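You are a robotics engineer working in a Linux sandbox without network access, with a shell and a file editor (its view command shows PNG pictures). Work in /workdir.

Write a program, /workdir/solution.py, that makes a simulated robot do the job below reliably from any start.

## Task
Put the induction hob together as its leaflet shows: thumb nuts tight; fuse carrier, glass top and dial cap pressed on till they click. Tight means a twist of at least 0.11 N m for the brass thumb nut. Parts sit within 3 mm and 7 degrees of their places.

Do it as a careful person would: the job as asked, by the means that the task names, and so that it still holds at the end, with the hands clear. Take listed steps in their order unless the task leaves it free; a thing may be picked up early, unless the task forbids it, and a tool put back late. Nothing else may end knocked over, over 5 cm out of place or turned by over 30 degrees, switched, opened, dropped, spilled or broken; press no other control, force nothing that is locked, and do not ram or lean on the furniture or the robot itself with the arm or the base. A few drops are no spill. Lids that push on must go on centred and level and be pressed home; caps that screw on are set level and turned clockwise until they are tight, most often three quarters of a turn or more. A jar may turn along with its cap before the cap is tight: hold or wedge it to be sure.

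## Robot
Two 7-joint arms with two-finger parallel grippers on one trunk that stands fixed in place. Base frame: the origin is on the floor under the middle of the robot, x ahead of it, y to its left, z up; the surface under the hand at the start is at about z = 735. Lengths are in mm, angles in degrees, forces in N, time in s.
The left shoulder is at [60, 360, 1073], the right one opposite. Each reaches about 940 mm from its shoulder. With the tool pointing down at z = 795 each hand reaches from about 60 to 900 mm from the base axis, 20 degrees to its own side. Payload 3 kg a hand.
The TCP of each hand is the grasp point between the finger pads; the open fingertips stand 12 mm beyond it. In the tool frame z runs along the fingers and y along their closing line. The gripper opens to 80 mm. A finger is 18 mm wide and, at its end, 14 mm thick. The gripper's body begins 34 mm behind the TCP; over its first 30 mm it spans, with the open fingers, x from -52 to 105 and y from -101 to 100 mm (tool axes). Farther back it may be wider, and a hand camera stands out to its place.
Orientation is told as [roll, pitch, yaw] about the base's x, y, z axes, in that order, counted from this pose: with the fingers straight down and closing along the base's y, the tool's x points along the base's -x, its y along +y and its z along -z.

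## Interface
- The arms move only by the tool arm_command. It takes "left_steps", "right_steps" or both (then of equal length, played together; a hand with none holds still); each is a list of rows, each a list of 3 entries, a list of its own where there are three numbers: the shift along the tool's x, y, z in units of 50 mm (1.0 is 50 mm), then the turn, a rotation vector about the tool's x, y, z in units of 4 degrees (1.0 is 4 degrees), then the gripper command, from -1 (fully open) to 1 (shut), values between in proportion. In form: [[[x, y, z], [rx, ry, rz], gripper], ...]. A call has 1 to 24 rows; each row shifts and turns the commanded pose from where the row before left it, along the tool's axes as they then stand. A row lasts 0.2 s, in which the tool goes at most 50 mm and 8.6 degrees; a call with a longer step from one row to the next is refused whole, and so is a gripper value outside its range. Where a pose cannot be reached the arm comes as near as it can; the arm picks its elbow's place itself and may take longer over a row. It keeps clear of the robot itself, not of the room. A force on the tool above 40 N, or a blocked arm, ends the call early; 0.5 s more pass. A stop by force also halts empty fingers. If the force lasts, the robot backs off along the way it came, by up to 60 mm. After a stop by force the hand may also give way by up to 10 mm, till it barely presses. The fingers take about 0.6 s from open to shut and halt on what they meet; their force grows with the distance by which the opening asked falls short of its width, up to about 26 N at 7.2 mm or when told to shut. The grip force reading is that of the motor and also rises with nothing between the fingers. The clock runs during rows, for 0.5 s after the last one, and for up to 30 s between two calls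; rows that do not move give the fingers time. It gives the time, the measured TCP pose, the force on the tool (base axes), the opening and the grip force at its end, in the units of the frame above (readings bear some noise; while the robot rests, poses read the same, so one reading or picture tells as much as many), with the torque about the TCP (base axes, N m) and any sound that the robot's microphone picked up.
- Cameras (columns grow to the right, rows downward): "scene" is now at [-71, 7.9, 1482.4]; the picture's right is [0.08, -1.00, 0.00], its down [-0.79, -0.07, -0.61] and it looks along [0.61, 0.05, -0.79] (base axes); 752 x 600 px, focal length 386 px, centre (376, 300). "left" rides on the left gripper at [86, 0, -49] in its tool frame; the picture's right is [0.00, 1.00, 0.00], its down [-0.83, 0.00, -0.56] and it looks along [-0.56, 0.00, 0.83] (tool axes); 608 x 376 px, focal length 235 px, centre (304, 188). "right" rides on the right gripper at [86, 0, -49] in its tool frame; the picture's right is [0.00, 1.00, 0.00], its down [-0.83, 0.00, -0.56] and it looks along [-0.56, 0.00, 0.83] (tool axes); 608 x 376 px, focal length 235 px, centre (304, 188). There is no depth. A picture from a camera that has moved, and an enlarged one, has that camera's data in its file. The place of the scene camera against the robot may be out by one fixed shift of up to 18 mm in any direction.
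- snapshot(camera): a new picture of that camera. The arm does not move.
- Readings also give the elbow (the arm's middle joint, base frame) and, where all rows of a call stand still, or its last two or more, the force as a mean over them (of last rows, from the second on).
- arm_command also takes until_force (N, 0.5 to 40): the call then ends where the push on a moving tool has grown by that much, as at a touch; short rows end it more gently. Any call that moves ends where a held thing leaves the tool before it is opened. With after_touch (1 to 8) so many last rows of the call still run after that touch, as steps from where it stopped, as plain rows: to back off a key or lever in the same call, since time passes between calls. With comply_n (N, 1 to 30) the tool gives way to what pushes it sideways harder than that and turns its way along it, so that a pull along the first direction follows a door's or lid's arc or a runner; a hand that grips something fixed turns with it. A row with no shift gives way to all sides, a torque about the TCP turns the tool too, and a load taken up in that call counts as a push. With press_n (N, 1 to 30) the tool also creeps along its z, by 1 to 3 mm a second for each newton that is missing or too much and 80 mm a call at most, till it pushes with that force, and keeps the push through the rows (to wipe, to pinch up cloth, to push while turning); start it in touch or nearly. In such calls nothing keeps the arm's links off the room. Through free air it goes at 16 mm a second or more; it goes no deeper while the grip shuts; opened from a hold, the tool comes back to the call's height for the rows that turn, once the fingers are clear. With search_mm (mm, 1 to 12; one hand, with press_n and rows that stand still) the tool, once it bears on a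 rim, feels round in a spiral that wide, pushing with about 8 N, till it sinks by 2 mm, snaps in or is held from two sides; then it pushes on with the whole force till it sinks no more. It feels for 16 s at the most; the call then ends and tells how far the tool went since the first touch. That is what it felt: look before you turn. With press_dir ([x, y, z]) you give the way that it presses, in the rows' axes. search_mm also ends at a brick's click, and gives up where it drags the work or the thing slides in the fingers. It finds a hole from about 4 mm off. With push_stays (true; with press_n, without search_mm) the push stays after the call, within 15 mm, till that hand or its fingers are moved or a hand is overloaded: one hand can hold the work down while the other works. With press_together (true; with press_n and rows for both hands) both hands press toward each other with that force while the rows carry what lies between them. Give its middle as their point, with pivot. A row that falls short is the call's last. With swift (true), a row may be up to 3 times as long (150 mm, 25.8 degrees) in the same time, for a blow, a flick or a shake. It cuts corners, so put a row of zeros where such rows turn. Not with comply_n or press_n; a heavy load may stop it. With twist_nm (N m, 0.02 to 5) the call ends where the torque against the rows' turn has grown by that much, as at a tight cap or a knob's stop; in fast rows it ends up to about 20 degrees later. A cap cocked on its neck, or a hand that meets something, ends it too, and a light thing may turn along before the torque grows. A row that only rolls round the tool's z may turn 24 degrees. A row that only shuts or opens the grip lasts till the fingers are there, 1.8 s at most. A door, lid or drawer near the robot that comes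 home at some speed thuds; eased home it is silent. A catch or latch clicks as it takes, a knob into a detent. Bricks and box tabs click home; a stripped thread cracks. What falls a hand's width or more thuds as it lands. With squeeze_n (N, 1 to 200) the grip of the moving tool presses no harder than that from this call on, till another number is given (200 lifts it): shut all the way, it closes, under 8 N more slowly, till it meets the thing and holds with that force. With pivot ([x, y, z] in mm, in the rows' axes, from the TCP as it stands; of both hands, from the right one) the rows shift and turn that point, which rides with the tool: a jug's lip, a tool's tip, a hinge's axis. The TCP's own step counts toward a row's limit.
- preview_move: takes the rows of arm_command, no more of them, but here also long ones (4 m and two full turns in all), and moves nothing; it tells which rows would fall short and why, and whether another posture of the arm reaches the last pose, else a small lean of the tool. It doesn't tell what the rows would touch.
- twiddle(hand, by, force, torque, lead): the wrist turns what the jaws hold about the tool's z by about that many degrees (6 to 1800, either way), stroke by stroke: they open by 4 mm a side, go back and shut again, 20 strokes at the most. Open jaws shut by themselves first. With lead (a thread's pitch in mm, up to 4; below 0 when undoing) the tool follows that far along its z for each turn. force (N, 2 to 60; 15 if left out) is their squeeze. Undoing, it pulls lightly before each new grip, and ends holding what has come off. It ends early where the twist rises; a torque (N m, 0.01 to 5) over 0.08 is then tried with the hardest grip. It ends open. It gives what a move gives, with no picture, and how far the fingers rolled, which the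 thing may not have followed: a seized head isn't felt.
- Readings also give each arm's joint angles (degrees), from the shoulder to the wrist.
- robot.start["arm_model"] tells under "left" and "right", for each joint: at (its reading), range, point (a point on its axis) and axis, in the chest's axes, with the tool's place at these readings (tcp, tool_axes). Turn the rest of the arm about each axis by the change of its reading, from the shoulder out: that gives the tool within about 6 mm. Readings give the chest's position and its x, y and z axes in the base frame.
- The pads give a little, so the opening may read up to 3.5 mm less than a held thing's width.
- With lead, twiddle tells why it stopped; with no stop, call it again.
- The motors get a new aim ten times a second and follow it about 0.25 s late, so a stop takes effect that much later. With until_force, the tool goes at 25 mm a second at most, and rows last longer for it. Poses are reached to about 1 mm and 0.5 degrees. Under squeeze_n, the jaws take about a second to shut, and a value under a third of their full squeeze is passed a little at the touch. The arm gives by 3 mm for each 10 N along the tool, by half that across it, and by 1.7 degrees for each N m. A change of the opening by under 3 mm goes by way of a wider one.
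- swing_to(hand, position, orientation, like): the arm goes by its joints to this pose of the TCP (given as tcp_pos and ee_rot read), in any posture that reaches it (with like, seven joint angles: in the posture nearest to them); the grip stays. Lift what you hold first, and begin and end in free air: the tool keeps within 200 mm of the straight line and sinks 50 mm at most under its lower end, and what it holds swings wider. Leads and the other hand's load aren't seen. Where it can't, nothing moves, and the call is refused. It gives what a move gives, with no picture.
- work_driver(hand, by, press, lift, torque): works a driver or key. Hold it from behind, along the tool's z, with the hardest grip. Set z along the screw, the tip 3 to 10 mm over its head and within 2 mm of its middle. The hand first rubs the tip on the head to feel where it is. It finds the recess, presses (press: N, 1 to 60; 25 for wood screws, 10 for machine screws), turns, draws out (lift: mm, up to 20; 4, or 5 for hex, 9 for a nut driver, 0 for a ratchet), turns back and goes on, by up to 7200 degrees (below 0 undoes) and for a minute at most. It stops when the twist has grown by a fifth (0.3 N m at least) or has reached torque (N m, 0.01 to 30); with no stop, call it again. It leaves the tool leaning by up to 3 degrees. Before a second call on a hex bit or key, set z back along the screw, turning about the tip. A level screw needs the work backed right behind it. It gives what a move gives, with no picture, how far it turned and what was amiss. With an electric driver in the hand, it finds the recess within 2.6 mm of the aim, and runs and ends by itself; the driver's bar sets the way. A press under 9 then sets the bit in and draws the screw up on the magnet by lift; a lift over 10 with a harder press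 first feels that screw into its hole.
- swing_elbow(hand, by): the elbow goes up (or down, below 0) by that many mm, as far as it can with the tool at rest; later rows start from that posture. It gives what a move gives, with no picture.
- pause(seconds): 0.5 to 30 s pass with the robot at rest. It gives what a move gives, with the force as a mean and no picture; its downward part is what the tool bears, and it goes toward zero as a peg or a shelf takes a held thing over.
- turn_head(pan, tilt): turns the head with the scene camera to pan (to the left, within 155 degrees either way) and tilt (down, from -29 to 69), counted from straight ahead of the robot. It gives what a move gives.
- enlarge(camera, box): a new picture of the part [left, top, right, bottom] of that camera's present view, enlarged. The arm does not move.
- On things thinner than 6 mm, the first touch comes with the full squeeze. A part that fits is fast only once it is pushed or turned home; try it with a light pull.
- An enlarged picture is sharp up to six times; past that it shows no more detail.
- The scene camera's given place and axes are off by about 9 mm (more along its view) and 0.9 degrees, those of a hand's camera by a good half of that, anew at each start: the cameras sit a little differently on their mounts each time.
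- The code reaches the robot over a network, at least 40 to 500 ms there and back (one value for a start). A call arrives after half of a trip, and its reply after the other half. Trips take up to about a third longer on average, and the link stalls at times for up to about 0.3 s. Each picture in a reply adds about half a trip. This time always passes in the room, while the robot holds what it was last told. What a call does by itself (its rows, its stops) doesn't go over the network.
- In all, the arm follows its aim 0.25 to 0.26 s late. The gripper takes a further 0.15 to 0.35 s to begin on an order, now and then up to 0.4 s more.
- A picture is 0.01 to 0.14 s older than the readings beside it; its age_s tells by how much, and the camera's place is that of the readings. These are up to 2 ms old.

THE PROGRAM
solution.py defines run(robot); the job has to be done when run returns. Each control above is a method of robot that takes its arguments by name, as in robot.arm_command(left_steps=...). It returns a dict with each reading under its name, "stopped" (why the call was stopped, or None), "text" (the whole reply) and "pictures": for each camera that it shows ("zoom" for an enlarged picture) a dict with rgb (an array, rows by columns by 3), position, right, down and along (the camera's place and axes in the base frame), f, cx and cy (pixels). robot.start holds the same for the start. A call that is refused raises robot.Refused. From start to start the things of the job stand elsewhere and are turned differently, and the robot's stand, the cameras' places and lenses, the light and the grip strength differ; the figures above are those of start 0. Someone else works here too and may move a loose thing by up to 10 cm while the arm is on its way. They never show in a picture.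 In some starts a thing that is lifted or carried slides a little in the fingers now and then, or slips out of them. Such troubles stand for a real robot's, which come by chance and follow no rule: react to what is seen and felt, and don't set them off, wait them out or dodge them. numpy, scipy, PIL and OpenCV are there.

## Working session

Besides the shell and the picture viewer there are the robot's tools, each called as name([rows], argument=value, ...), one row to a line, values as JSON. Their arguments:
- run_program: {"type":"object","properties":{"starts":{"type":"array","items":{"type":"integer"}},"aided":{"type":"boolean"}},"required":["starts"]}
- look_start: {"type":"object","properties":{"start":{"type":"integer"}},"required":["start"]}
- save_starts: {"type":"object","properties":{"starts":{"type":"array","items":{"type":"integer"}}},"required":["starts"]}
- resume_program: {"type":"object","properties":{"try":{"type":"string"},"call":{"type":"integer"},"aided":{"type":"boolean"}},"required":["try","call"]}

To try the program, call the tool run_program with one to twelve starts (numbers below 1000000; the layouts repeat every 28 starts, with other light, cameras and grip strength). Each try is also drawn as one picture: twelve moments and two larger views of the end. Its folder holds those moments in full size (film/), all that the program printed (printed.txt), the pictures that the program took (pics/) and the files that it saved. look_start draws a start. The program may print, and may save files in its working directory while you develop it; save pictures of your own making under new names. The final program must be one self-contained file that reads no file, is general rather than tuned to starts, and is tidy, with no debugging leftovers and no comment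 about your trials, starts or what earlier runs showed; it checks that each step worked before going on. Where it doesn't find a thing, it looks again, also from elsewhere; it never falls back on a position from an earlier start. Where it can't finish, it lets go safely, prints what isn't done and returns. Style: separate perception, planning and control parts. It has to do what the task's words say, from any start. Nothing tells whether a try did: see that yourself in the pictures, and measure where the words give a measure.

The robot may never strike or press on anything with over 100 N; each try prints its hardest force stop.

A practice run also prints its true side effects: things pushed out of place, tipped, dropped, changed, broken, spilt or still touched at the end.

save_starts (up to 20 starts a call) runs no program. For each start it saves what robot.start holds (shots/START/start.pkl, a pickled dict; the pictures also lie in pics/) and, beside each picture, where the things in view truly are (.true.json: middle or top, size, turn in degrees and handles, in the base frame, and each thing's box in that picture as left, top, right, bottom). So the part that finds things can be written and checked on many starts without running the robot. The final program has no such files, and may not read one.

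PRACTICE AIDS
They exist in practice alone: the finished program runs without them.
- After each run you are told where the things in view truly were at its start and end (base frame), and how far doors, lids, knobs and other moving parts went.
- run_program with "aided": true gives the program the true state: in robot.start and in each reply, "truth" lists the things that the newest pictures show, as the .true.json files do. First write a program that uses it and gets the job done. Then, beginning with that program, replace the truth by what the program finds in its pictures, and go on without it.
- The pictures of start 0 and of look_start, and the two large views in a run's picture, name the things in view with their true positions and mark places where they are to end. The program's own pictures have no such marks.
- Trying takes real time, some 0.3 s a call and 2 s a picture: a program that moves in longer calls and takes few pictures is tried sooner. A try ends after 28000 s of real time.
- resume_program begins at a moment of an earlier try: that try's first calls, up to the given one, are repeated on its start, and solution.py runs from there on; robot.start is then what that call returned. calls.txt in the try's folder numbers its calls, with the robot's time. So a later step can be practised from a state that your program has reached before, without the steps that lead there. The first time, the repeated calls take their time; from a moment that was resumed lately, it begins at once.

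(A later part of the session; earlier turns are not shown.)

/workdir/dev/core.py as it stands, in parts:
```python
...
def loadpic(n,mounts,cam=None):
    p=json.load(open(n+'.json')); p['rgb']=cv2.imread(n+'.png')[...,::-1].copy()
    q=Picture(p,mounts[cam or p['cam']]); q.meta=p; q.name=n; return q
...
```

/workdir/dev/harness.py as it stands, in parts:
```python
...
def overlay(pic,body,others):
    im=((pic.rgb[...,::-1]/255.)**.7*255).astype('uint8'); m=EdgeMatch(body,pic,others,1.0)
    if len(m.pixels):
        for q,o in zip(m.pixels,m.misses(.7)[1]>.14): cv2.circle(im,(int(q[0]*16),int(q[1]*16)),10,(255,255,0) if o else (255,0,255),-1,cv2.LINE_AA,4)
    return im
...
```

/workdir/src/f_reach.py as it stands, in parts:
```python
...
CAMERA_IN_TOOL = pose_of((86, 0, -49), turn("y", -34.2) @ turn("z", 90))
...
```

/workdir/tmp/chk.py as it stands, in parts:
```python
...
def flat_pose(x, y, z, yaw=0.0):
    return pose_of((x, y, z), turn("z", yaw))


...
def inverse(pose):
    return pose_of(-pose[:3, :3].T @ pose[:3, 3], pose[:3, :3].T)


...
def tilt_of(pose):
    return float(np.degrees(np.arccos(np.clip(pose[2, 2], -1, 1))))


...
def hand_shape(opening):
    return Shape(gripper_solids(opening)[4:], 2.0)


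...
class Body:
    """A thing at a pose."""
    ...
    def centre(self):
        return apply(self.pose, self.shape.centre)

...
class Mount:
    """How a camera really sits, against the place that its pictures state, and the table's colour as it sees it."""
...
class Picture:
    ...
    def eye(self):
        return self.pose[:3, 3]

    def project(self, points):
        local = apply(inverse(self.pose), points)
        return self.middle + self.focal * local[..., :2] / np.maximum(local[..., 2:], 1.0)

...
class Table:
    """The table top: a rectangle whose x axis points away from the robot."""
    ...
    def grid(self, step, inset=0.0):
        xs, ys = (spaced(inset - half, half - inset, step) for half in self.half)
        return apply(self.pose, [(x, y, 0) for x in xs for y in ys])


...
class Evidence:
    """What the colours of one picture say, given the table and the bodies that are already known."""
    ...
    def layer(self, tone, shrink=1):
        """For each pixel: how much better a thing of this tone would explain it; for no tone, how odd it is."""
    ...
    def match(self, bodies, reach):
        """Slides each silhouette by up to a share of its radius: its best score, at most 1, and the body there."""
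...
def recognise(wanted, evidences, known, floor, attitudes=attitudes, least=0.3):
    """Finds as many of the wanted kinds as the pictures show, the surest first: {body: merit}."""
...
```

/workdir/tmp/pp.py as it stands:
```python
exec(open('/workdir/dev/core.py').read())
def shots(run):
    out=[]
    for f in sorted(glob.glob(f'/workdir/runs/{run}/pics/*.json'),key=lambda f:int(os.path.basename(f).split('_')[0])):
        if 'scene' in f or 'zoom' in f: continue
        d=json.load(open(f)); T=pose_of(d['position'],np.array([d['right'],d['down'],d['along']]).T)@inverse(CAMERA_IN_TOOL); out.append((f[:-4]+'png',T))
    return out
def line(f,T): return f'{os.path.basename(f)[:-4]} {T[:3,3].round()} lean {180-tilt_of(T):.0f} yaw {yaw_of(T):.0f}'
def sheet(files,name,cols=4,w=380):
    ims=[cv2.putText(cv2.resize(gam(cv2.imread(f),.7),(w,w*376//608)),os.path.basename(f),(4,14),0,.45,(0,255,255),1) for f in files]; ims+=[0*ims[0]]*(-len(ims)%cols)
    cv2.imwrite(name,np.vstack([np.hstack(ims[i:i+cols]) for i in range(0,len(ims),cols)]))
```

```bash
cd /workdir && cat src/z_job.py && sed -n 1,200p src/e_find.py
```

```text
# ======================================================================================
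# The job, in the leaflet's order
# ======================================================================================

class Job:
    """The base is filled while it stands on the glass, where both hands reach it; then it goes back on the table."""
    SHIFT = 62.0  # how far the glass can be moved along its rest
    NEAR = 300.0  # parts this near to its middle may be freed by that
    PATIENCE = 20  # the weight of the troubles with one step at which the job is given up

    def __init__(self, crew):
        self.crew, self.scene = crew, crew.scene
        self.finder = Finder(crew)
        self.handler, self.pair = Handler(crew, self.finder), Pair(crew, self.finder)
        self.base, self.glass, self.rest = map(self.scene.first, ("base", "glass", "rest"))
        self.parts = {}  # the part of each seat that has been begun
        self.fastened, self.checked = set(), set()  # the seats that have clicked or come tight; those found right
        self.shifts, self.cleared = [0.0, self.SHIFT, -self.SHIFT], False

    def undone(self):
        return [seat for seat in LEAFLET if seat not in self.checked or self.parts[seat] not in self.scene.parents]

    def next_step(self):
        """The step that is due, with its arguments; None when all is done."""
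        seat = next(iter(self.undone()), None)
        on_table = self.base.pose[2, 3] < self.scene.table.z + 10 and not self.handler.holder(self.base)
        on_glass = not on_table and not self.handler.holder(self.base)
        if seat is None:
            return None
        if not self.cleared:
            return self.clear_round_glass,
        if seat is LEAFLET[0] and not on_glass:
            return self.raise_base,
        if seat.kind == "glass":
            return (self.close, seat) if on_table else (self.lower_base,)
        return self.mount, seat

    def run(self):
        """Does step after step; after trouble it backs off, sets things right and does the step that is then due."""
        troubles, lost, troubled, dead_ends = collections.Counter(), [], False, 0
        while step := self.next_step():
            try:
                if troubled:
                    self.back_off()
                    troubled = False
                elif lost:
                    self.empty_hands()
                    self.finder.find_again(lost[-1].body, lost[-1].near)
                    lost.pop()
                else:
                    step[0](*step[1:])
                    dead_ends = 0
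                    self.crew.relent(dead_ends)
            except Trouble as trouble:
                troubles[step], troubled = troubles[step] + trouble.weight, True
                if troubles[step] >= self.PATIENCE:
                    raise
                print(f"Trying again: {trouble}.")
                lost += [trouble] * isinstance(trouble, Lost)
                if isinstance(trouble, NoWay):
                    dead_ends += 1
                    self.crew.relent(dead_ends)

    def back_off(self):
        if self.pair.grips:
            self.pair.abandon()
        for hand in self.crew.hands:
            if hand.tool[2, 3] < self.scene.table.z + 180:
                hand.rise(50, 10)

    def empty_hands(self):
        for hand in self.crew.hands:
            if hand.load:
                self.handler.put_aside(hand.load)

    def stack(self, shift):
        """The glass, that far along its rest, and the base on top of it."""
        home = raised(self.rest.pose, SHAPES["rest"].high[2])
        return [Body("glass", home @ pose_of((shift, 0, 0))), Body("base", raised(home, SHAPES["glass"].high[2]))]

    def working_shift(self):
        """Where the glass is to lie while it bears the base, so that the base can afterwards be set down beside it."""
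        def cost(shift):
            glass, base = self.stack(shift)
            relief = Relief(self.scene.table, [glass, *self.scene.without(self.glass, self.base, *self.scene.loose())])
            return plan_stand(self.crew.reaches, base.pose, glass.pose, relief)[0] + 7 * bool(shift)

        return min((0.0, self.SHIFT), key=cost)

    def working_relief(self, body, *others):
        """The relief as it will be with the base on the glass, where it may wander a little, without that body."""
        glass, base = self.stack(self.working_shift)
        bases = [Body("base", shifted(base.pose, 14 * heading(angle))) for angle in range(0, 360, 60)]
        return Relief(self.scene.table, [*self.scene.without(body, self.glass, self.base), glass, *bases, *others])

    def crowded(self, within=np.inf):
        """The parts, within that distance of the rest, that the hands could hardly take once the base is on the glass."""
        near = [body for body in self.scene.loose() if distance(body.pose, self.rest.pose) < within]
        return [body for body in near
                if not can_take(holds_of(self.crew.reaches, body.kind, 28), body.pose, self.working_relief(body))]

    def clear_away(self, body):
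        """Moves a part to a place where the glass and the base will not be in the way."""
        swept = [self.stack(shift)[0] for shift in (self.SHIFT, -self.SHIFT) if self.shifts]
        self.handler.make_room(body)
        self.handler.put_aside(body, later=self.working_relief(body, Body("base", self.base.pose), *swept))

    def clear_crowded(self, within=np.inf):
        for body in self.crowded(within):
            with contextlib.suppress(NoWay):
                self.clear_away(body)

    def shift_glass(self, shift):
        scene = self.scene
        if abs(apply(inverse(self.rest.pose), self.glass.pose[:3, 3])[0] - shift) < 12:
            return
        goal = glass_on_rest(self.rest.pose, shift, Relief(scene.table, [self.base]))
        for body in scene.loose():
            if overlap(body, Body("glass", raised(goal, -1))) > 0:
                self.clear_away(body)
        self.pair.lay(self.glass, goal)

    def clear_round_glass(self):
        """Gets the parts out from under the glass, which is shifted to uncover them, from beside it and from far behind it."""
        scene = self.scene
        self.empty_hands()
        while self.shifts and (scene.missing() or self.crowded(self.NEAR)):
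            shift = self.shifts[0]
            self.shift_glass(shift)
            for across, far in ((-80, 210), (80, 210), (0, 210), (-50, 290), (50, 290)) if shift else ():
                if scene.missing() and (far < 250 or len(self.shifts) == 1):
                    spot = apply(self.rest.pose, (-np.sign(shift) * 135, across, 8))
                    scene.bodies += self.finder.inspect(spot, scene.missing(), scene.bodies, far, 65)
            self.clear_crowded(self.NEAR)
            self.shifts.pop(0)
        self.shift_glass(self.working_shift)
        self.shifts.clear()
        self.clear_crowded()
        self.cleared = True

    def raise_base(self):
        goals = [self.glass.pose @ pose_of((-self.working_shift, 0, SHAPES["glass"].high[2]))]
        self.handler.set_down(*self.handler.fetch(self.base, goals))

    def part_for(self, seat):
        def free():
            return next((body for body in self.scene.loose(seat.kind) if body not in self.parts.values()), None)

        if seat not in self.parts:
            if not free():
                self.finder.search(self.finder.overview())
            if not free():
                raise Missing(seat.kind)
            self.parts[seat] = free()
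        return self.parts[seat]

    def mount(self, seat):
        """Puts one part on, fastens it and checks it."""
        handler, body, hand = self.handler, self.part_for(seat), None
        if not handler.holder(body):
            self.empty_hands()
        self.checked.discard(seat)
        self.crew.link.sounds.clear()
        if body not in self.scene.parents:
            self.fastened.discard(seat)
            hand = handler.seat(body, seat)
            if seat.fastening != "thread":
                handler.let_go(hand, 45)
        if seat.fastening and seat not in self.fastened:
            hand = handler.tighten(body, seat, hand) if seat.fastening == "thread" else self.click(body, seat, hand)
            self.fastened.add(seat)
        off, turned = handler.error(body, seat, hand)
        if not seat.fastening and (off > 1.4 or turned > 3):
            off, turned = handler.error(body, seat, handler.press(body, 7, hand))
        if off > 2.4 or turned > 5.5:
            if seat.fastening:
                self.fastened.discard(seat)
            else:
                self.scene.loosen(body)
            raise Trouble(f"the {seat.kind} does not sit right")
        self.scene.move(body, seat.nearest(self.scene.parents[body].pose, body.pose))
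        body.tumbled = False
        self.checked.add(seat)

    def click(self, body, seat, hand):
        """Presses a part that has not clicked yet; if it then neither clicks nor sits right, it is to be put on anew."""
        if not self.crew.link.clicked():
            hand = self.handler.press(body, 29, hand)
        if not self.crew.link.clicked() and self.handler.error(body, seat, hand)[0] > 1:
            self.scene.loosen(body)
            raise Trouble(f"the {seat.kind} does not click")
        return hand

    def lower_base(self):
        """Takes the filled base to the table; the cap is moved if it lies in the way."""
        crew, caps = self.crew, self.scene.loose("cap")
        self.empty_hands()
        plans = (plan_stand(crew.reaches, self.base.pose, self.glass.pose, crew.relief(self.base, *gone)) for gone in ([], caps))
        _, goal = min(((cost + 4 * moved, goal) for moved, (cost, goal) in enumerate(plans)), key=lambda plan: plan[0])
        if goal is None:
            raise NoWay("there is no place on the table for the base")
        for cap in caps:
            later = Relief(self.scene.table, [*self.scene.without(cap), Body("glass", raised(goal, 38))])
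            if later.room(cap.cloud + 3 * UP) < 6:
                self.handler.put_aside(cap, later=later)
        self.pair.lay(self.base, goal)

    def close(self, seat):
        """Puts the glass on, and presses it home if it has not gone there."""
        glass, link = self.glass, self.crew.link
        try:
            self.pair.put_on(glass, seat)
        except NoWay:
            self.lower_base()
            raise
        off = distance(glass.pose, self.base.pose @ seat.pose)
        if off < 8 and (off > 2.5 or not link.clicked()):
            self.handler.press(glass, 29)
        if not link.clicked():
            raise Trouble("the glass does not click")
        glass.pose = flat_pose(*glass.pose[:2, 3], (self.base.pose @ seat.pose)[2, 3], yaw_of(glass.pose))
        self.scene.parents[glass], self.parts[seat] = self.base, glass
        self.checked.add(seat)


def run(robot):
    crew, job = Crew(robot), None
    try:
        Survey(crew).run()
        job = Job(crew)
        job.run()
    except Trouble as trouble:
        print(f"Gave up: {trouble}. Not done:", ", ".join(seat.kind for seat in (job.undone() if job else LEAFLET)))
        if job:
            with contextlib.suppress(Trouble):
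                job.back_off()
                job.empty_hands()
    for hand in crew.hands:
        with contextlib.suppress(Trouble):
            crew.park(hand)


# ======================================================================================
# Perception: finding the table and the things on it by colour and silhouette
# ======================================================================================

@dataclass(eq=False)
class Table:
    """The table top: a rectangle whose x axis points away from the robot."""
    pose: np.ndarray
    half: np.ndarray

    @property
    def z(self):
        return self.pose[2, 3]

    def outline(self, margin=0.0, far=None):
        x, y = self.half + margin
        back = x if far is None else self.half[0] + far
        return apply(self.pose, [(-x, -y, 0), (back, -y, 0), (back, y, 0), (-x, y, 0)])

    def inset(self, points):
        """How far each point lies inside the table's edge."""
        return (self.half - np.abs(apply(inverse(self.pose), points)[..., :2])).min(-1)

    def grid(self, step, inset=0.0):
        xs, ys = (spaced(inset - half, half - inset, step) for half in self.half)
        return apply(self.pose, [(x, y, 0) for x in xs for y in ys])


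# Mean and spread of each tone's log(red / green), log(blue / green) and log(green), less the table's.
TONES = {"table": ((0, 0, -0.15), (0.022, 0.035, 0.45)),
         "dark": ((0.09, 0.15, -1.35), (0.08, 0.10, 0.42)), "glass": ((0.13, 0.15, -0.8), (0.05, 0.07, 0.8)),
         "grey": ((0.09, 0.17, -0.38), (0.035, 0.05, 0.36)), "metal": ((0.14, 0.11, -0.15), (0.04, 0.05, 0.42)),
         "white": ((0.14, 0.10, 0.15), (0.04, 0.05, 0.25)), "print": ((0.15, 0.10, -0.1), (0.05, 0.07, 0.7)),
         "brass": ((0.27, -0.5, -0.25), (0.09, 0.26, 0.45)), "yellow": ((0.31, -0.55, -0.05), (0.06, 0.25, 0.3)),
         "copper": ((0.9, -0.4, -1.25), (0.28, 0.25, 0.5)), "red": ((0.72, 0.06, -0.8), (0.26, 0.09, 0.45)),
         "glint": ((0.13, -0.18, 0.5), (0.06, 0.13, 0.2)),
         "green": ((-0.85, -0.43, -0.15), (0.32, 0.15, 0.3)), "wood": ((0.38, -0.22, -0.15), (0.08, 0.12, 0.42))}
VIVID = ("copper", "yellow", "green")
LABELS = {tone: index for index, tone in enumerate([*TONES, "hole"])}


def colours(rgb):
    red, green, blue = cv2.split(np.log(cv2.GaussianBlur(rgb, (0, 0), 0.6).astype(np.float32) + 10))
    return cv2.merge([red - green, blue - green, green])


def table_colour(picture, within):
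    """The colour of the table: the greenest of the large, even areas within the mask."""
    colour = colours(picture.rgb)
    rough = cv2.morphologyEx(colour, cv2.MORPH_GRADIENT, np.ones((5, 5)))
    even = (rough[..., 2] < 0.15) & (colour[..., 2] > 3.9) & within
    values = colour[even]
    if len(values) < 200:
        return None
    counts, *edges = np.histogram2d(values[:, 0], values[:, 1], 100, [(-0.5, 0.5)] * 2)
    counts = ndimage.gaussian_filter(counts, 1.2)
    peaks = np.argwhere((counts == ndimage.maximum_filter(counts, 7)) & (counts > 0.04 * counts.max()))
    hue = min(edges[0][peaks] + 0.005, key=lambda peak: peak[0] + 0.3 * peak[1])
    return np.median(values[np.abs(values[:, :2] - hue).max(1) < 0.03], axis=0)


def likeness(colour, tone):
    """From 0 to 1: how well each pixel, less the table's colour, suits the tone."""
    mean, spread = (np.float32(v) for v in TONES[tone])
    off = (colour - mean) / spread
    like = 1 / (1 + (np.einsum("ijk,ijk->ij", off, off) / 7) ** 2)
    return np.maximum(like, likeness(colour, "glint")) if tone == "brass" else like


def find_table(pictures, within):
    """The least rectangle round what the pictures show of the table's colour, in or near a given one; or None."""
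    points, z = [], within.z
    for picture in pictures:
        area = area_of(picture, within.outline(60))
        colour = table_colour(picture, area)
        if colour is None:
            continue
        mask = (likeness(colours(picture.rgb) - colour, "table") > 0.4) & area
        mask = cv2.morphologyEx(mask.astype(np.uint8), cv2.MORPH_OPEN, np.ones((5, 5)))
        _, labels, stats, _ = cv2.connectedComponentsWithStats(mask)
        pixels = np.argwhere((mask > 0) & (stats[labels, cv2.CC_STAT_AREA] > 700))[::3, ::-1]
        points.append(picture.on_plane(pixels, z)[:, :2])
    if sum(map(len, points)) < 300:
        return None
    centre, size, angle = cv2.minAreaRect(np.vstack(points).astype(np.float32))
    if min(size) < 450 or max(size) > 1400:
        return None
    quarter = max(range(4), key=lambda k: heading(angle + 90 * k)[:2] @ centre)
    return Table(flat_pose(*centre, z, angle + 90 * quarter), np.roll(size, quarter) / 2)


def area_of(picture, corners):
    """The pixels that show a flat polygon."""
    mask = np.zeros(picture.rgb.shape[:2], np.uint8)
    rim = np.linspace(corners, np.roll(corners, 1, 0), 30).reshape(-1, 3)
    rim = rim[apply(inverse(picture.pose), rim)[:, 2] > 20]
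    if len(rim):
        fill(mask, picture.project(rim).clip(-9e3, 9e3), 1)
    return mask > 0


def fill(image, pixels, value):
    cv2.fillConvexPoly(image, cv2.convexHull((pixels * 8 + 0.5).astype(np.int32)), value, shift=3)


def paint(image, picture, bodies, corner=(0, 0), shrink=1):
    """Draws the tones of the bodies into a picture of labels, the lowest solids first."""
    solids = []
    for body in bodies:
        points = apply(body.pose, body.shape.corners)
        pixels = picture.project(points) / shrink - corner
        facing = body.pose[:3, 2] @ unit(picture.eye - body.centre)
        for solid, part in zip(body.shape.solids, body.shape.parts):
            top = body.pose[2, 3] + np.sign(facing) * solid.pose[2, 3] + solid.half[2] + 0.1 * solid.flat
            solids.append((top if abs(facing) > 0.25 else points[part, 2].max(), pixels[part], solid.tone))
    for _, pixels, tone in sorted(solids, key=lambda solid: solid[0]):
        fill(image, pixels - 0.5 * unit(pixels - pixels.mean(0)), LABELS[tone])
    return image


class Evidence:
    """What the colours of one picture say, given the table and the bodies that are already known."""

    def __init__(self, picture, table, known=()):
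        self.picture = picture
        self.hidden = cv2.dilate(paint(np.zeros(picture.rgb.shape[:2], np.uint8), picture, picture.screens),
                                 np.ones((7, 7))) > 0
        self.on_table = area_of(picture, table.outline(-3)) & ~self.hidden
        bare = self.on_table & (paint(np.zeros(self.hidden.shape, np.uint8), picture, known) == 0)
        colour = table_colour(picture, bare)
        if colour is not None and (bare.mean() > 0.1 or picture.mount.table is None):
            picture.mount.table = colour
        self.colour = colours(picture.rgb) - (picture.mount.table if picture.mount.table is not None else (0, 0, 5))
        plain = cv2.morphologyEx(np.uint8((likeness(self.colour, "table") > 0.6) & self.on_table), cv2.MORPH_OPEN, np.ones((5, 5)))
        border = self.on_table & ~area_of(picture, table.outline(-25))
        if plain.any():
            fill(plain, np.argwhere(plain)[:, ::-1], 1)
        self.on_table &= ~border | (plain > 0)
        self.explain(known)

    def explain(self, known):
        labels = paint(np.zeros(self.hidden.shape, np.uint8), self.picture, known)
        explained = np.where(self.on_table | (labels > 0), 0, 0.6).astype(np.float32)
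        for tone, label in LABELS.items():
            near = cv2.dilate((labels == label).astype(np.uint8), np.ones((3, 3))) > 0
            if near.any():
                explained = np.maximum(explained, near * likeness(self.colour, tone if tone in TONES else "dark"))
        self.odd, self.layers = np.where(self.hidden, 0, 1 - explained), {}

    def layer(self, tone, shrink=1):
        """For each pixel: how much better a thing of this tone would explain it; for no tone, how odd it is."""
        if (tone, shrink) not in self.layers:
            if shrink > 1:
                layer = cv2.blur(self.layer(tone), (shrink, shrink))[::shrink, ::shrink].copy()
            elif tone is None:
                layer = self.odd
            else:
                like = likeness(self.colour, tone)
                layer = np.where(self.hidden, 0, like * self.odd - (1 - like) * (1 - 0.8 * self.odd))
            self.layers[tone, shrink] = layer
        return self.layers[tone, shrink]

    def size(self, shape, point):
        """About how many pixels a shape spans at a point."""
        depth = max(apply(inverse(self.picture.pose), point)[2], 20)
        return np.sqrt(np.prod((shape.high - shape.low)[:2])) * self.picture.focal / depth

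    def match(self, bodies, reach):
        """Slides each silhouette by up to a share of its radius: its best score, at most 1, and the body there."""
        shape, middle = bodies[0].shape, self.picture.project(bodies[0].centre)
        size = self.size(shape, bodies[0].centre)
        shrink = int(np.ceil(size / 30))
        reach = int(reach * shape.radius / np.sqrt(np.prod((shape.high - shape.low)[:2])) * size / shrink) + 1
        hulls = self.picture.project(np.vstack([apply(body.pose, shape.hull) for body in bodies]))
        side = fft.next_fast_len(int(2 * (min(np.abs(hulls - middle).max() / shrink, 80) + reach + 4)), real=True)
        corner = np.round(middle / shrink - side / 2)
        window = np.float32([[1, 0, -corner[0]], [0, 1, -corner[1]]])
        spectra = fft.rfft2([cv2.warpAffine(self.layer(tone, shrink), window, (side, side), flags=cv2.INTER_NEAREST)
                             for tone in [None, *shape.tones]])
        found = []
        for body in bodies:
            labels = paint(np.zeros((side, side), np.uint8), self.picture, [body], corner, shrink)
            inside = np.sign(labels)
            ring = cv2.dilate(inside, np.ones((7, 7))) - cv2.dilate(inside, np.ones((3, 3)))
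            weights = np.float32([ring * (-0.5 * inside.sum() / max(ring.sum(), 1)), *(labels == LABELS[t] for t in shape.tones)])
            scores = fft.irfft2((spectra * fft.rfft2(weights).conj()).sum(0), (side, side)) / max(inside.sum(), 1)
            _, score, _, at = cv2.minMaxLoc(np.roll(scores, (reach, reach), (0, 1))[:2 * reach + 1, :2 * reach + 1])
            moved = self.picture.on_plane(middle + shrink * np.subtract(at, reach), body.centre[2])
            found.append((score, Body(body.kind, shifted(body.pose, moved - self.picture.on_plane(middle, body.centre[2])))))
        return found

    def spots(self, shape, z):
        """Points at the height z near which the colours suit the shape, each with its promise."""
        size = self.size(shape, self.picture.on_plane(np.array(self.hidden.shape[::-1]) / 2, z))
        shrink = int(np.ceil(size / 16))
        tones = [tone for tone in shape.tones if tone in VIVID] or shape.tones
        suits = np.max([self.layer(tone, shrink) for tone in tones], axis=0).clip(0)
        suits = cv2.GaussianBlur(suits, (0, 0), size / shrink / 3) - 0.6 * cv2.GaussianBlur(suits, (0, 0), size / shrink)
```

```bash
cd /workdir && sed -n 200,386p src/e_find.py; cat dev/core.py; ls runs/034_start148/pics | sed -n 120,160p | tr '\n' ' '; ls runs/034_start148; grep -i -m3 "rotor" runs/034_start148/*.txt | cut -c1-300
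```

```text
        suits = cv2.GaussianBlur(suits, (0, 0), size / shrink / 3) - 0.6 * cv2.GaussianBlur(suits, (0, 0), size / shrink)
        suits *= cv2.dilate(np.uint8(self.on_table), np.ones((9, 9)))[::shrink, ::shrink]
        peaks = np.argwhere((suits > 0.1) & (suits == cv2.dilate(suits, np.ones((11, 11)))))
        return [(suits[row, column], self.picture.on_plane((shrink * column, shrink * row), z)) for row, column in peaks]

    def clarity(self, points, known):
        """How well the picture shows the points: unhidden, large, and from above."""
        way = self.picture.eye - points.mean(0)
        sharp = min(3.0, self.picture.focal / np.linalg.norm(way))
        return self.picture.shows(points, known).mean() ** 2 * unit(way)[2] ** 2 * sharp ** 0.5


def resting(kind, attitude, spot, yaw):
    """The pose of a thing that lies in the given attitude with its middle over the spot."""
    shape, rotation = SHAPES[kind], turn("z", yaw) @ attitude
    middle = rotation @ shape.centre
    return pose_of(spot - np.array([middle[0], middle[1], (shape.hull @ rotation[2]).min()]), rotation)


def guesses(kind, evidences, known, floor, attitudes):
    """Scored bodies whose silhouettes suit the pictures; floor gives the height on which a thing lies at a point."""
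    shape, spots, found = SHAPES[kind], [], []
    for evidence in evidences:
        for promise, spot in evidence.spots(shape, floor(None) + shape.centre[2]):
            spot = evidence.picture.on_plane(evidence.picture.project(spot), floor(spot) + shape.centre[2])
            round_it = spot + [0.7 * shape.radius * heading(angle) + shape.centre[2] * UP for angle in range(0, 360, 45)]
            spots.append((promise * evidence.clarity(round_it, known), evidence, spot - shape.centre[2] * UP))
    taken = []
    for promise, evidence, spot in sorted(spots, key=lambda item: -item[0]):
        repeats = sum(np.linalg.norm(spot - other) < shape.radius for other in taken)
        if repeats > 1 or len(taken) > 1200 / max(shape.radius, 70) or promise < 0.02:
            continue
        taken.append(spot)
        tried = evidence.match([Body(kind, resting(kind, attitude, spot, yaw))
                                for attitude in attitudes for yaw in yaws(kind, attitude)], 0.9)
        best = max(score for score, _ in tried)
        found += [item for item in tried if item[0] > max(0.12, best - 0.1)]
    return found


def yaws(kind, attitude):
    period = SYMMETRY.get(kind, 360) if abs(attitude[2, 2]) > 0.99 else 360
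    shape = SHAPES[kind]
    slender = np.divide(*np.sort((shape.high - shape.low)[:2]))
    return spaced(0, period, np.clip(min(600 / shape.radius, 36 * slender), 5.5, 20))


def distinct(scored, most):
    """The best of the scored bodies, without near repeats."""
    kept = []
    for _, body in sorted(scored, key=lambda item: -item[0]):
        if len(kept) < most and not any(alike(body, other, 0.4 * body.shape.radius, 25) for other in kept):
            kept.append(body)
    return kept


def alike(one, other, near, turned):
    if np.linalg.norm(one.centre - other.centre) > near or one.pose[:3, 2] @ other.pose[:3, 2] < 0.97:
        return False
    period = SYMMETRY.get(one.kind, 360)
    return period == 0 or abs(wrap(yaw_of(inverse(one.pose) @ other.pose), period)) < turned


def merit(body, evidences, known, belief=LYING):
    """Fits a guessed body to the pictures that show it best, and rates it from 0 to 1."""
    points = body.cloud[::len(body.shape.cloud) // 40]
    ranked = sorted(((evidence.clarity(points, known), k) for k, evidence in enumerate(evidences)), reverse=True)
    chosen = [evidences[k] for value, k in ranked[:2] if value >= 0.5 * ranked[0][0]]
    span = np.clip(body.shape.radius / 10, 3, 16)
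    borne = fit({body: belief}, [e.picture for e in chosen], known, np.geomspace(span, 1, 3 + int(span / 6)))[body].borne
    return max(0.0, np.mean([evidence.match([body], 0)[0][0] for evidence in chosen])) ** 0.5 * borne


def overlap(one, other):
    """The share of one body that lies in the other."""
    if np.linalg.norm(one.centre - other.centre) > one.shape.radius + other.shape.radius:
        return 0.0
    return float((other.shape.gap(apply(inverse(other.pose) @ one.pose, one.shape.skin[::3])) < 1.0).mean())


def recognise(wanted, evidences, known, floor, attitudes=attitudes, least=0.3):
    """Finds as many of the wanted kinds as the pictures show, the surest first: {body: merit}."""
    for evidence in evidences:
        evidence.explain(known)
    rated = []
    for kind, over in itertools.product(sorted(set(wanted)), (False, True)):
        ways = [attitude for attitude in attitudes(kind) if tipped(attitude) == over]
        scored = guesses(kind, evidences, known, floor, ways) if ways else []
        rated += [((0.87 if over else 1) * merit(body, evidences, known), body)
                  for body in distinct(scored, 3 + 2 * wanted.count(kind))]
        for evidence in evidences:
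            evidence.layers.clear()
    found = {}
    for rating, body in sorted(rated, key=lambda item: -item[0] * item[1].shape.radius ** 0.15):
        free = all(max(overlap(body, other), overlap(other, body)) < 0.2 for other in found)
        if rating > least and free and [b.kind for b in found].count(body.kind) < wanted.count(body.kind):
            found[body] = rating
    return found


def crossing(evidences, points):
    """Where the lines of sight to a point in each of two pictures come nearest, and by how much they miss each other."""
    eyes = np.array([evidence.picture.eye for evidence in evidences])
    ways = np.array(points) - eyes
    ends = eyes + np.linalg.lstsq(ways.T * (1, -1), eyes[1] - eyes[0], rcond=None)[0][:, None] * ways
    return ends.mean(0), np.linalg.norm(ends[0] - ends[1])


def all_attitudes(kind):
    """Rotations spread evenly over all that a thing can have."""
    heights = np.linspace(1, -1, 70)
    ups = [np.sqrt(1 - z * z) * heading(137.5 * k) + z * UP for k, z in enumerate(heights)]
    return [attitude_of(up).T @ turn("z", yaw) for up in ups for yaw in spaced(0, SYMMETRY.get(kind, 360), 20)]


def recognise_propped(kind, evidences, known, floor):
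    """Finds a part that has fallen on others, at any height and in any attitude, in several pictures: {body: merit}."""
    shape, table, places = SHAPES[kind], floor(None), []
    for evidence in evidences:
        evidence.explain(known)
    bodies = distinct(guesses(kind, evidences, known, floor, attitudes(kind)), 4)
    spots = {evidence: evidence.spots(shape, table + 60) for evidence in evidences}
    for pair in itertools.combinations(evidences, 2):
        for (a, one), (b, other) in itertools.product(*map(spots.get, pair)):
            middle, miss = crossing(pair, (one, other))
            if miss < 3 + 0.3 * shape.radius and -20 < middle[2] - table < 170:
                places.append((min(a, b), middle, pair))
    for _ in range(3):
        if places:
            _, middle, pair = max(places, key=lambda place: place[0])
            places = [place for place in places if np.linalg.norm(place[1] - middle) > shape.radius]
            turned = [Body(kind, pose_of(middle - rotation @ shape.centre, rotation)) for rotation in all_attitudes(kind)]
            scored = [(a + b, Body(kind, shifted(one.pose, crossing(pair, (one.centre, other.centre))[0] - one.centre)))
                      for (a, one), (b, other) in zip(*(evidence.match(turned, 0.4) for evidence in pair))]
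            bodies += distinct(scored, 12)

    def rating(body):
        value = merit(body, evidences, known, PROPPED) * (0.9 if tipped(body.pose) else 1)
        in_view = max(evidence.picture.shows(body.cloud, known).mean() for evidence in evidences)
        return value * min(1.0, in_view / 0.6) * (body.cloud[:, 2].min() > table - 6)

    best = max(bodies, key=rating, default=None)
    variants = [Body(kind, best.pose @ change) for change in [np.eye(4), *lookalikes(kind)]] if best else []
    return {body: rating(body) for body in variants}


def find_leaflet(evidences, table):
    """Places the leaflet so that all views see print on it, and some view sees past its rim."""
    sheet, foot = (solid.pose for solid in SHAPES["leaflet"].solids)

    def probes(out):
        rim = [apply(sheet, [(x, 0, -149 - out) for x in spaced(-210, 210, 50)])]
        for side in (210 + out, -210 - out):
            rim += [apply(sheet, [(side, 0, z) for z in (-130, -90, -40, 30)]), apply(foot, [(side, y, 0) for y in (-60, 0, 60)])]
        return np.maximum(np.vstack(rim), (-np.inf, -np.inf, 0))

    def solidity(points):
        value = np.full(points.shape[:-1], 2.0, np.float32)
        for evidence in evidences:
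            layer = np.where(evidence.hidden, 2, evidence.layer("print"))
            value = np.minimum(value, sample(layer, evidence.picture.project(points), 2))
        return np.where(value > 1, 0, value)

    spots, angles = table.grid(24, 80), np.arange(0, 360, 7.5)
    for margin in (22, 10, 5):
        scores = [solidity(spots[:, None] + probes(-margin) @ turn("z", yaw).T).mean(1)
                  - 0.5 * solidity(spots[:, None] + probes(margin) @ turn("z", yaw).T).mean(1) for yaw in angles]
        row, column = np.unravel_index(np.argmax(scores), np.shape(scores))
        spot, yaw, steps = spots[column], angles[row], np.linspace(-1.2, 1.2, 9) * margin
        spots, angles = spot + [(x, y, 0) for x in steps for y in steps], yaw + steps / 3
    return Body("leaflet", flat_pose(*spot, yaw)) if np.max(scores) > 0.5 else None


def odd_spots(evidences, table, known, step=3):
    """Places over the table where every view shows something that the known bodies do not explain."""
    xs, ys = (np.arange(8 - half, half - 8, step) for half in table.half)
    points = apply(table.pose, np.stack(np.meshgrid(ys, (5.0, 12.0, 20.0), xs), -1)[..., [2, 0, 1]])
    least = np.full(points.shape[:3], 2.0, np.float32)
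    for evidence in evidences:
        evidence.explain(known)
        covered = evidence.hidden | (paint(np.zeros(evidence.hidden.shape, np.uint8), evidence.picture, known) > 0)
        layer = np.where(covered, 2, evidence.layer(None))
        least = np.minimum(least, [sample(layer, pixels, 2) for pixels in evidence.picture.project(points)])
    mask = cv2.morphologyEx(np.uint8(((least > 0.7) & (least <= 1)).any(0)), cv2.MORPH_OPEN, np.ones((2, 2)))
    _, labels, stats, _ = cv2.connectedComponentsWithStats(mask)
    areas = stats[1:, cv2.CC_STAT_AREA] * step ** 2
    return [points[0][labels == k + 1].mean(0) for k in np.argsort(-areas) if areas[k] > 130]
import glob,json,os,sys,time,pickle
for _f in sorted(glob.glob('/workdir/src/*.py')): exec(compile(open(_f).read(),_f,'exec'))
np.set_printoptions(suppress=True,linewidth=170,precision=2)
NAMES={'hob base':'base','hob fan rotor':'rotor','hob fan bracket':'bracket','air guide':'guide','hob main board':'main board','hob heat sink':'sink','mains inlet':'inlet','vent grille':'grille','hob coil':'coil','green key board':'key board','display module':'display','red fuse carrier':'fuse','brass thumb nut':'nut','hob glass top':'glass','hob dial cap':'cap','heat sensor':'sensor','hob parts rack':'rack','glass rest':'rest'}
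def loadpic(n,mounts,cam=None):
    p=json.load(open(n+'.json')); p['rgb']=cv2.imread(n+'.png')[...,::-1].copy()
    q=Picture(p,mounts[cam or p['cam']]); q.meta=p; q.name=n; return q
def gam(im,g=0.65): return ((im/255.)**g*255).astype('uint8')
def grid(ims,n):
    ims=list(ims)
    while len(ims)%n: ims.append(ims[0]*0)
    return np.vstack([np.hstack(ims[i:i+n]) for i in range(0,len(ims),n)])
def overlay(pic,bodies,size=480,rad=None,others=(),centre=None):
    b=bodies[0]; c=b.centre if centre is None else np.array(centre); rad=rad or b.shape.radius*1.08
    u=pic.project(c); r=rad*pic.focal/apply(inverse(pic.pose),c)[2]; s=size/2/r
    M=np.array([[s,0,size/2-s*u[0]],[0,s,size/2-s*u[1]]])
    im=gam(cv2.warpAffine(pic.rgb[...,::-1],M,(size,size),flags=cv2.INTER_CUBIC))
    for b in bodies:
        m=EdgeMatch(b,pic,list(others)+list(bodies),1.0); ok=m.misses(.7)[1]>.14
        for q,o in zip(m.pixels@M[:,:2].T+M[:,2],ok): cv2.circle(im,(int(q[0]*16),int(q[1]*16)),12,(255,255,0) if o else (255,0,255),-1,cv2.LINE_AA,4)
    return im
def show(pose): return np.r_[pose[:3,3],Rotation.from_matrix(pose[:3,:3]).as_euler('xyz',degrees=True)].round(2)
def loadsurvey(folder):
    d=json.load(open(folder+'/survey.json')); mounts={c:Mount() for c in ('left','right','scene')}; out=[]
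    for e in d['log']:
        S=np.array(e['stated']); m=np.array(e['middle'])+.5
        p=Picture(dict(rgb=cv2.imread(f"{folder}/{e['name']}.png")[...,::-1],position=S[:3,3],right=S[:3,0],down=S[:3,1],along=S[:3,2],f=e['f'],cx=m[0],cy=m[1]),mounts[e['cam']],[Body('hand',np.array(e['tool']),hand_shape(round(e['opening'])))] if e['tool'] else [])
        p.tag,p.cam,p.name=e['tag'],e['cam'],e['name']; out.append(p)
    return out,d['truth'],mounts
138_right.png 139_zoom.json 139_zoom.png 144_left.json 144_left.png 145_right.json 145_right.png 151_left.json 151_left.png 152_right.json 152_right.png 158_left.json 158_left.png 159_right.json 159_right.png 168_left.json 168_left.png 169_right.json 169_right.png 173_left.json 173_left.png 174_zoom.json 174_zoom.png 176_left.json 176_left.png 177_zoom.json 177_zoom.png 179_left.json 179_left.png 180_zoom.json 180_zoom.png 183_left.json 183_left.png 184_zoom.json 184_zoom.png 190_left.json 190_left.png 191_zoom.json 191_zoom.png 194_left.json 194_left.png calls.txt
film
film.png
pics
printed.txt
solution.py
runs/034_start148/printed.txt:Trying again: the rotor is not to be found.
```

```bash
cd /workdir && cat src/e_scene.py
```

```text
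def base_on_glass(base, glass):
    """How the base comes to rest: where two of its feet are past the glass's end, it sinks till its bottom bears."""
    feet, tall = 125.0, 3.0
    middle = apply(inverse(base), glass[:3, 3])[0]
    span, hinge = feet + SHAPES["glass"].high[0] - abs(middle), pose_of((np.sign(middle) * feet, 0, 0))
    tilt = np.degrees(tall / span) * (span < 2 * feet - 8)
    return base @ hinge @ pose_of(rotation=turn("y", -np.sign(middle) * tilt)) @ inverse(hinge)


def settled(kind, pose, floor):
    """The pose in which a thing that has been let go comes to rest."""
    if tipped(pose):
        pose = toppled(kind, plainest(kind, pose))
    else:
        pose = pose_of(pose[:3, 3], attitude_of(pose[:3, 2]) @ pose[:3, :3])
    return raised(pose, floor - apply(pose, SHAPES[kind].hull)[:, 2].min())


class Scene:
    """What is known of the table and the things on it."""

    def __init__(self, table):
        self.table, self.bodies = table, []
        self.parents = {}  # for each part that has been put on: the thing that it rides on

    def first(self, kind):
        return next((body for body in self.bodies if body.kind == kind), None)

    def loose(self, *kinds):
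        """The parts that have not been put on yet; of all kinds if none is given."""
        kinds = kinds or [seat.kind for seat in LEAFLET if seat.kind != "glass"]
        return [body for body in self.bodies if body.kind in kinds and body not in self.parents]

    def missing(self):
        """The kinds of the parts that have not been found."""
        kinds = ["base"] + [seat.kind for seat in LEAFLET]
        for body in self.bodies:
            if body.kind in kinds:
                kinds.remove(body.kind)
        return kinds

    def family(self, body):
        """A body and all that rides on it."""
        children = [child for child, parent in self.parents.items() if parent is body]
        return [body] + [member for child in children for member in self.family(child)]

    def without(self, *bodies):
        gone = [member for body in bodies for member in self.family(body)]
        return [body for body in self.bodies if body not in gone]

    def move(self, body, pose):
        change = pose @ inverse(body.pose)
        for member in self.family(body):
            member.pose = squared(change @ member.pose)

    def loosen(self, body):
        """Notes that a part has not gone on as it should, and is to be taken up again."""
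        del self.parents[body]
        body.upset()

    def floor(self, point, body=None):
        """The height at which a thing, or the given one, would stand at this point; pegs sink into the rack."""
        decks = {"rack": 3, "glass": 31, "base": 7, "main board": 2, "coil": 8, "key board": 2}
        heights, rest = [self.table.z], self.first("rest")
        if body and body.kind == "glass":
            return self.table.z + rest.shape.high[2] * (point is None or np.linalg.norm((point - rest.centre)[:2]) < 125)
        for other in self.without(body) if point is not None else ():
            deck = other.shape.bulk[0]
            if other.kind in decks and deck.gap(np.array([*apply(inverse(other.pose), point)[:2], deck.pose[2, 3]])) < 0:
                heights.append(other.pose[2, 3] + decks[other.kind])
        return max(heights)

    def ground(self, body):
        """Sets a thing that is seen about level on the table, the rest or the glass exactly there; whether it is."""
        body.pose, floor = plainest(body.kind, body.pose), self.floor(body.centre, body)
        level = tilt_of(body.pose) < (0.6 if body.kind == "glass" else 4) and abs(body.pose[2, 3] - floor) < 3.5
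        if body.kind == "sensor" and tilt_of(body.pose) < 4 and floor > self.table.z:
            body.pose = raised(body.pose, max(0.0, self.table.z + 1 - body.pose[2, 3]))  # its head bears on the rack
        if not level or (floor > self.table.z and body.kind not in ("base", "glass")):
            return False
        pose = flat_pose(*body.pose[:2, 3], floor, yaw_of(body.pose))
        self.move(body, base_on_glass(pose, self.first("glass").pose) if body.kind == "base" and floor > self.table.z else pose)
        return True

    def whole(self, body):
        """One shape for a body and all that rides on it."""
        return Shape([replace(solid, pose=inverse(body.pose) @ member.pose @ solid.pose)
                      for member in self.family(body) for solid in member.shape.solids], body.shape.step)

    def variants(self, body):
        """The other poses in which a thing at rest would look much the same."""
        poses = [body.pose @ change for change in lookalikes(body.kind)]
        if len(attitudes(body.kind)) > 1 and not tipped(body.pose):
            spot = np.array([*body.centre[:2], self.floor(body.centre, body)])
            poses += [resting(body.kind, attitude, spot, yaw_of(body.pose) + half) for attitude in attitudes(body.kind)
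                      for half in ((0, 180) if attitude[2, 2] < 1 else (0,))]
        return poses

    def explains(self, point):
        """Whether a known thing is at this point; things may stand in the rack, though."""
        return any(body.shape.gap(apply(inverse(body.pose), point)) < 5 for body in self.bodies if body.kind != "rack")

    def belief(self, body, shift=20.0, turned=20.0):
        """How far a thing at rest may be from where it is thought to be."""
        tippy = len(attitudes(body.kind)) > 1 or tilt_of(body.pose) > 1
        height = 3.0 if tippy or body.pose[2, 3] > self.table.z + 1 else 0.3
        return Belief((shift, shift, height, *[4.0 if tippy else 0.1] * 2, turned))

    def trial(self, body, pose, pictures, belief, reaches=(3, 1.5, 0.7, 0.4)):
        """Fits a body, starting from a pose: the share of its edges that are borne out, and the pose found."""
        trial = Body(body.kind, pose)
        result = fit({trial: belief}, pictures, [other for other in self.bodies if other is not body], reaches)[trial]
        return result.borne if result.seen > 0.04 else 0.0, trial.pose

    def refit(self, body, pictures, belief, reaches=(3, 1.5, 0.7, 0.4), least=0.42, starts=()):
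        """Fits a body anew, also from other starts; it and its riders take the best pose if that is borne out."""
        borne, pose = self.trial(body, body.pose, pictures, belief, reaches)
        for start, steps in [(body.pose, reaches[-3:])] * (len(reaches) > 4) + [(start, reaches) for start in starts]:
            other = self.trial(body, start, pictures, belief, steps)
            borne, pose = other if other[0] > borne + 0.02 else (borne, pose)
        if borne > least:
            self.move(body, pose)
            body.borne = borne
        return borne > least

    def reconsider(self, body, pictures):
        """Tries the ways in which a tumbled part may lie; it takes the one that explains the most edges, if any does."""
        kind, floor, others, rated = body.kind, self.floor(body.centre, body), self.without(body), []
        level = [axis for axis, rise in zip("xyz", body.pose[2]) if abs(rise) < 0.72]
        over = functools.partial(turned_over, kind, body.pose)
        ways = [(body.pose, PROPPED, 0.9), (settled(kind, body.pose, floor), LYING, 1.15)]
        ways += [(over(axis, angle), PROPPED, 0.8) for axis in level for angle in (20, -20, 180)]
        ways += [(settled(kind, over(axis, angle), floor), LYING, 0.95) for axis in level for angle in (90, 180, 270)]
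        for pose, belief, prior in ways:
            trial = Body(kind, pose)
            result = fit({trial: belief}, pictures, others, (3, 1.5, 0.7, 0.4))[trial]
            possible = trial.cloud[:, 2].min() > self.table.z - 3
            rating = possible * (prior + 0.1 * (not tipped(pose))) * result.weight * (result.borne - 0.6)
            rated.append((rating, result.borne, trial.pose))
        rating, borne, pose = max(rated, key=lambda item: item[0])
        if rating > 0:
            self.move(body, pose)
            body.borne = borne
        return rating > 0
```

```bash
cd /workdir && cat > tmp/r1.py <<'E'
exec(open('/workdir/tmp/pp.py').read())
R='/workdir/runs/034_start148/pics/'
names=sorted(os.path.basename(f)[:-5] for f in glob.glob(R+'*.json'))
def nxt(n): 
    k=int(n.split('_')[0]); z=f'{k+1:03d}_zoom'; return z if z in names else n
mounts={c:Mount() for c in ('left','right','scene')}
table=Table(flat_pose(600,0,735,0),np.array([600.,1000.]))
ims=[]
for n in ('069_left','072_left','416_left','450_left','475_left'):
    z=nxt(n); p=loadpic(R+z,mounts,'left'); p.screens=[Body("hand", p.stated @ inverse(CAMERA_IN_TOOL), hand_shape(80))]
    e=Evidence(p,table)
    f=recognise(['rotor'],[e],[],lambda _:735.,attitudes,0.0)
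    for b in f:
        print(z,b.centre.round(),'merit',round(f[b],2),'match',round(e.match([b],0)[0][0],2),'tilt',tilt_of(b.pose).round(), 'eye',p.eye.round())
        ims.append(overlay(p,[b],300))
        u=p.project(b.centre).astype(int); 
        ims.append(cv2.resize(np.uint8(np.dstack([e.layer('grey')*120+128]*3)),(300,300)))
    if not f: print(z,'none')
cv2.imwrite('tmp/r1.png',grid(ims,4))
E
time python3 tmp/r1.py
```

```text
Traceback (most recent call last):
  File "/workdir/tmp/r1.py", line 14, in <module>
    print(z,b.centre.round(),'merit',round(f[b],2),'match',round(e.match([b],0)[0][0],2),'tilt',tilt_of(b.pose).round(), 'eye',p.eye.round())
                                                                                                ^^^^^^^^^^^^^^^^^^^^^
AttributeError: 'float' object has no attribute 'round'

real	0m0.767s
user	0m0.854s
sys	0m0.068s
```

```bash
cd /workdir && sed -i 's/tilt_of(b.pose).round()/round(tilt_of(b.pose))/' tmp/r1.py && python3 tmp/r1.py
```

```text
070_zoom [649. 156. 743.] merit 0.07 match 0.25 tilt 0 eye [716.  91. 943.]
073_zoom [798. 150. 743.] merit 0.25 match 0.22 tilt 0 eye [799. 144. 932.]
417_zoom none
451_zoom [675. 167. 743.] merit 0.1 match 0.29 tilt 0 eye [777. 175. 929.]
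476_zoom [799. 150. 743.] merit 0.31 match 0.34 tilt 0 eye [799. 144. 932.]
```

View /workdir/tmp/r1.png

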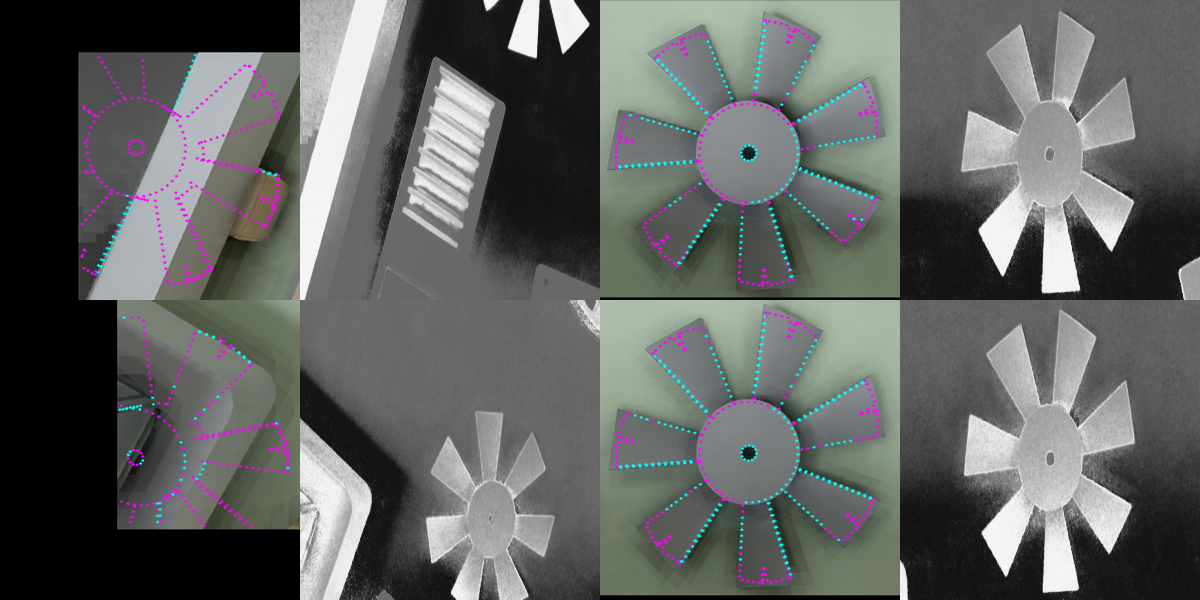

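```bash
cd /workdir && grep -n "def plan_view" -A32 src/h_plan.py
```

```text
373:def plan_view(reach, point, far, relief, present, facing=None, slant=0.0, lowest=0.0):
374-    """A stance from which the hand's camera, about that far away, has the point in the middle of its view."""
375-    outward, options = bearing(point - reach.shoulder), []
376-    for back, roll, lean in itertools.product((0, 14, 28, 42), range(0, 360, 30), (14, 24, 34)):
377-        sight = turn("z", outward) @ turn("y", -back)
378-        rotation = sight @ turn("z", roll) @ turn("y", lean) @ TOOL_DOWN
379-        tool = pose_of(point + far * sight[:, 2] - rotation @ CAMERA_IN_TOOL[:3, 3], rotation)
380-        turned = abs(wrap(roll - facing)) / 25 if facing is not None else angle_between(tool, present) / 150
381-        options.append((abs(back - slant) / 12 + (34 - lean) / 40 + turned, raised(tool, max(0.0, lowest - tool[2, 3]))))
382-    best = None
383-    for cost, tool in sorted(options, key=lambda option: option[0]):
384-        if best and cost > best.cost:
385-            break
386-        eye = apply(tool, CAMERA_IN_TOOL[:3, 3])
387-        if relief.headroom(apply(tool, hand_points(80)), 14) < 25:
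388-            continue
389-        found = stance(reach, tool, 80, relief)
390-        if found and found.posture.slack > 6:
391-            found.cost += cost + 3 * any(b.hides(point[None], eye)[0] for b in relief.bodies if b.shape.radius > 150)
392-            best = found if best is None or found.cost < best.cost else best
393-    return best
394-
395-
396-def plan_route(reach, start, joints, goal, points, relief, level=False):
397-    """Up, round the shoulder and down again, as low as the points that ride with the tool allow.
398-
399-    Gives the poses, the posture over the goal, and whether the arm can follow the poses between.
400-    """
401-    floors = [relief.headroom(apply(pose, points), 14) for pose in (start, goal)]
402-    if distance(start, goal) < 60 and angle_between(start, goal) < 20 and min(floors) > 8:
403-        return [goal], reach.solve(goal), True
404-    for height in np.arange(min(start[2, 3], goal[2, 3]), relief.table.z + 460, 12):
405-        first, last = (raised(pose, max(0.0, height - pose[2, 3])) for pose in (start, goal))
```

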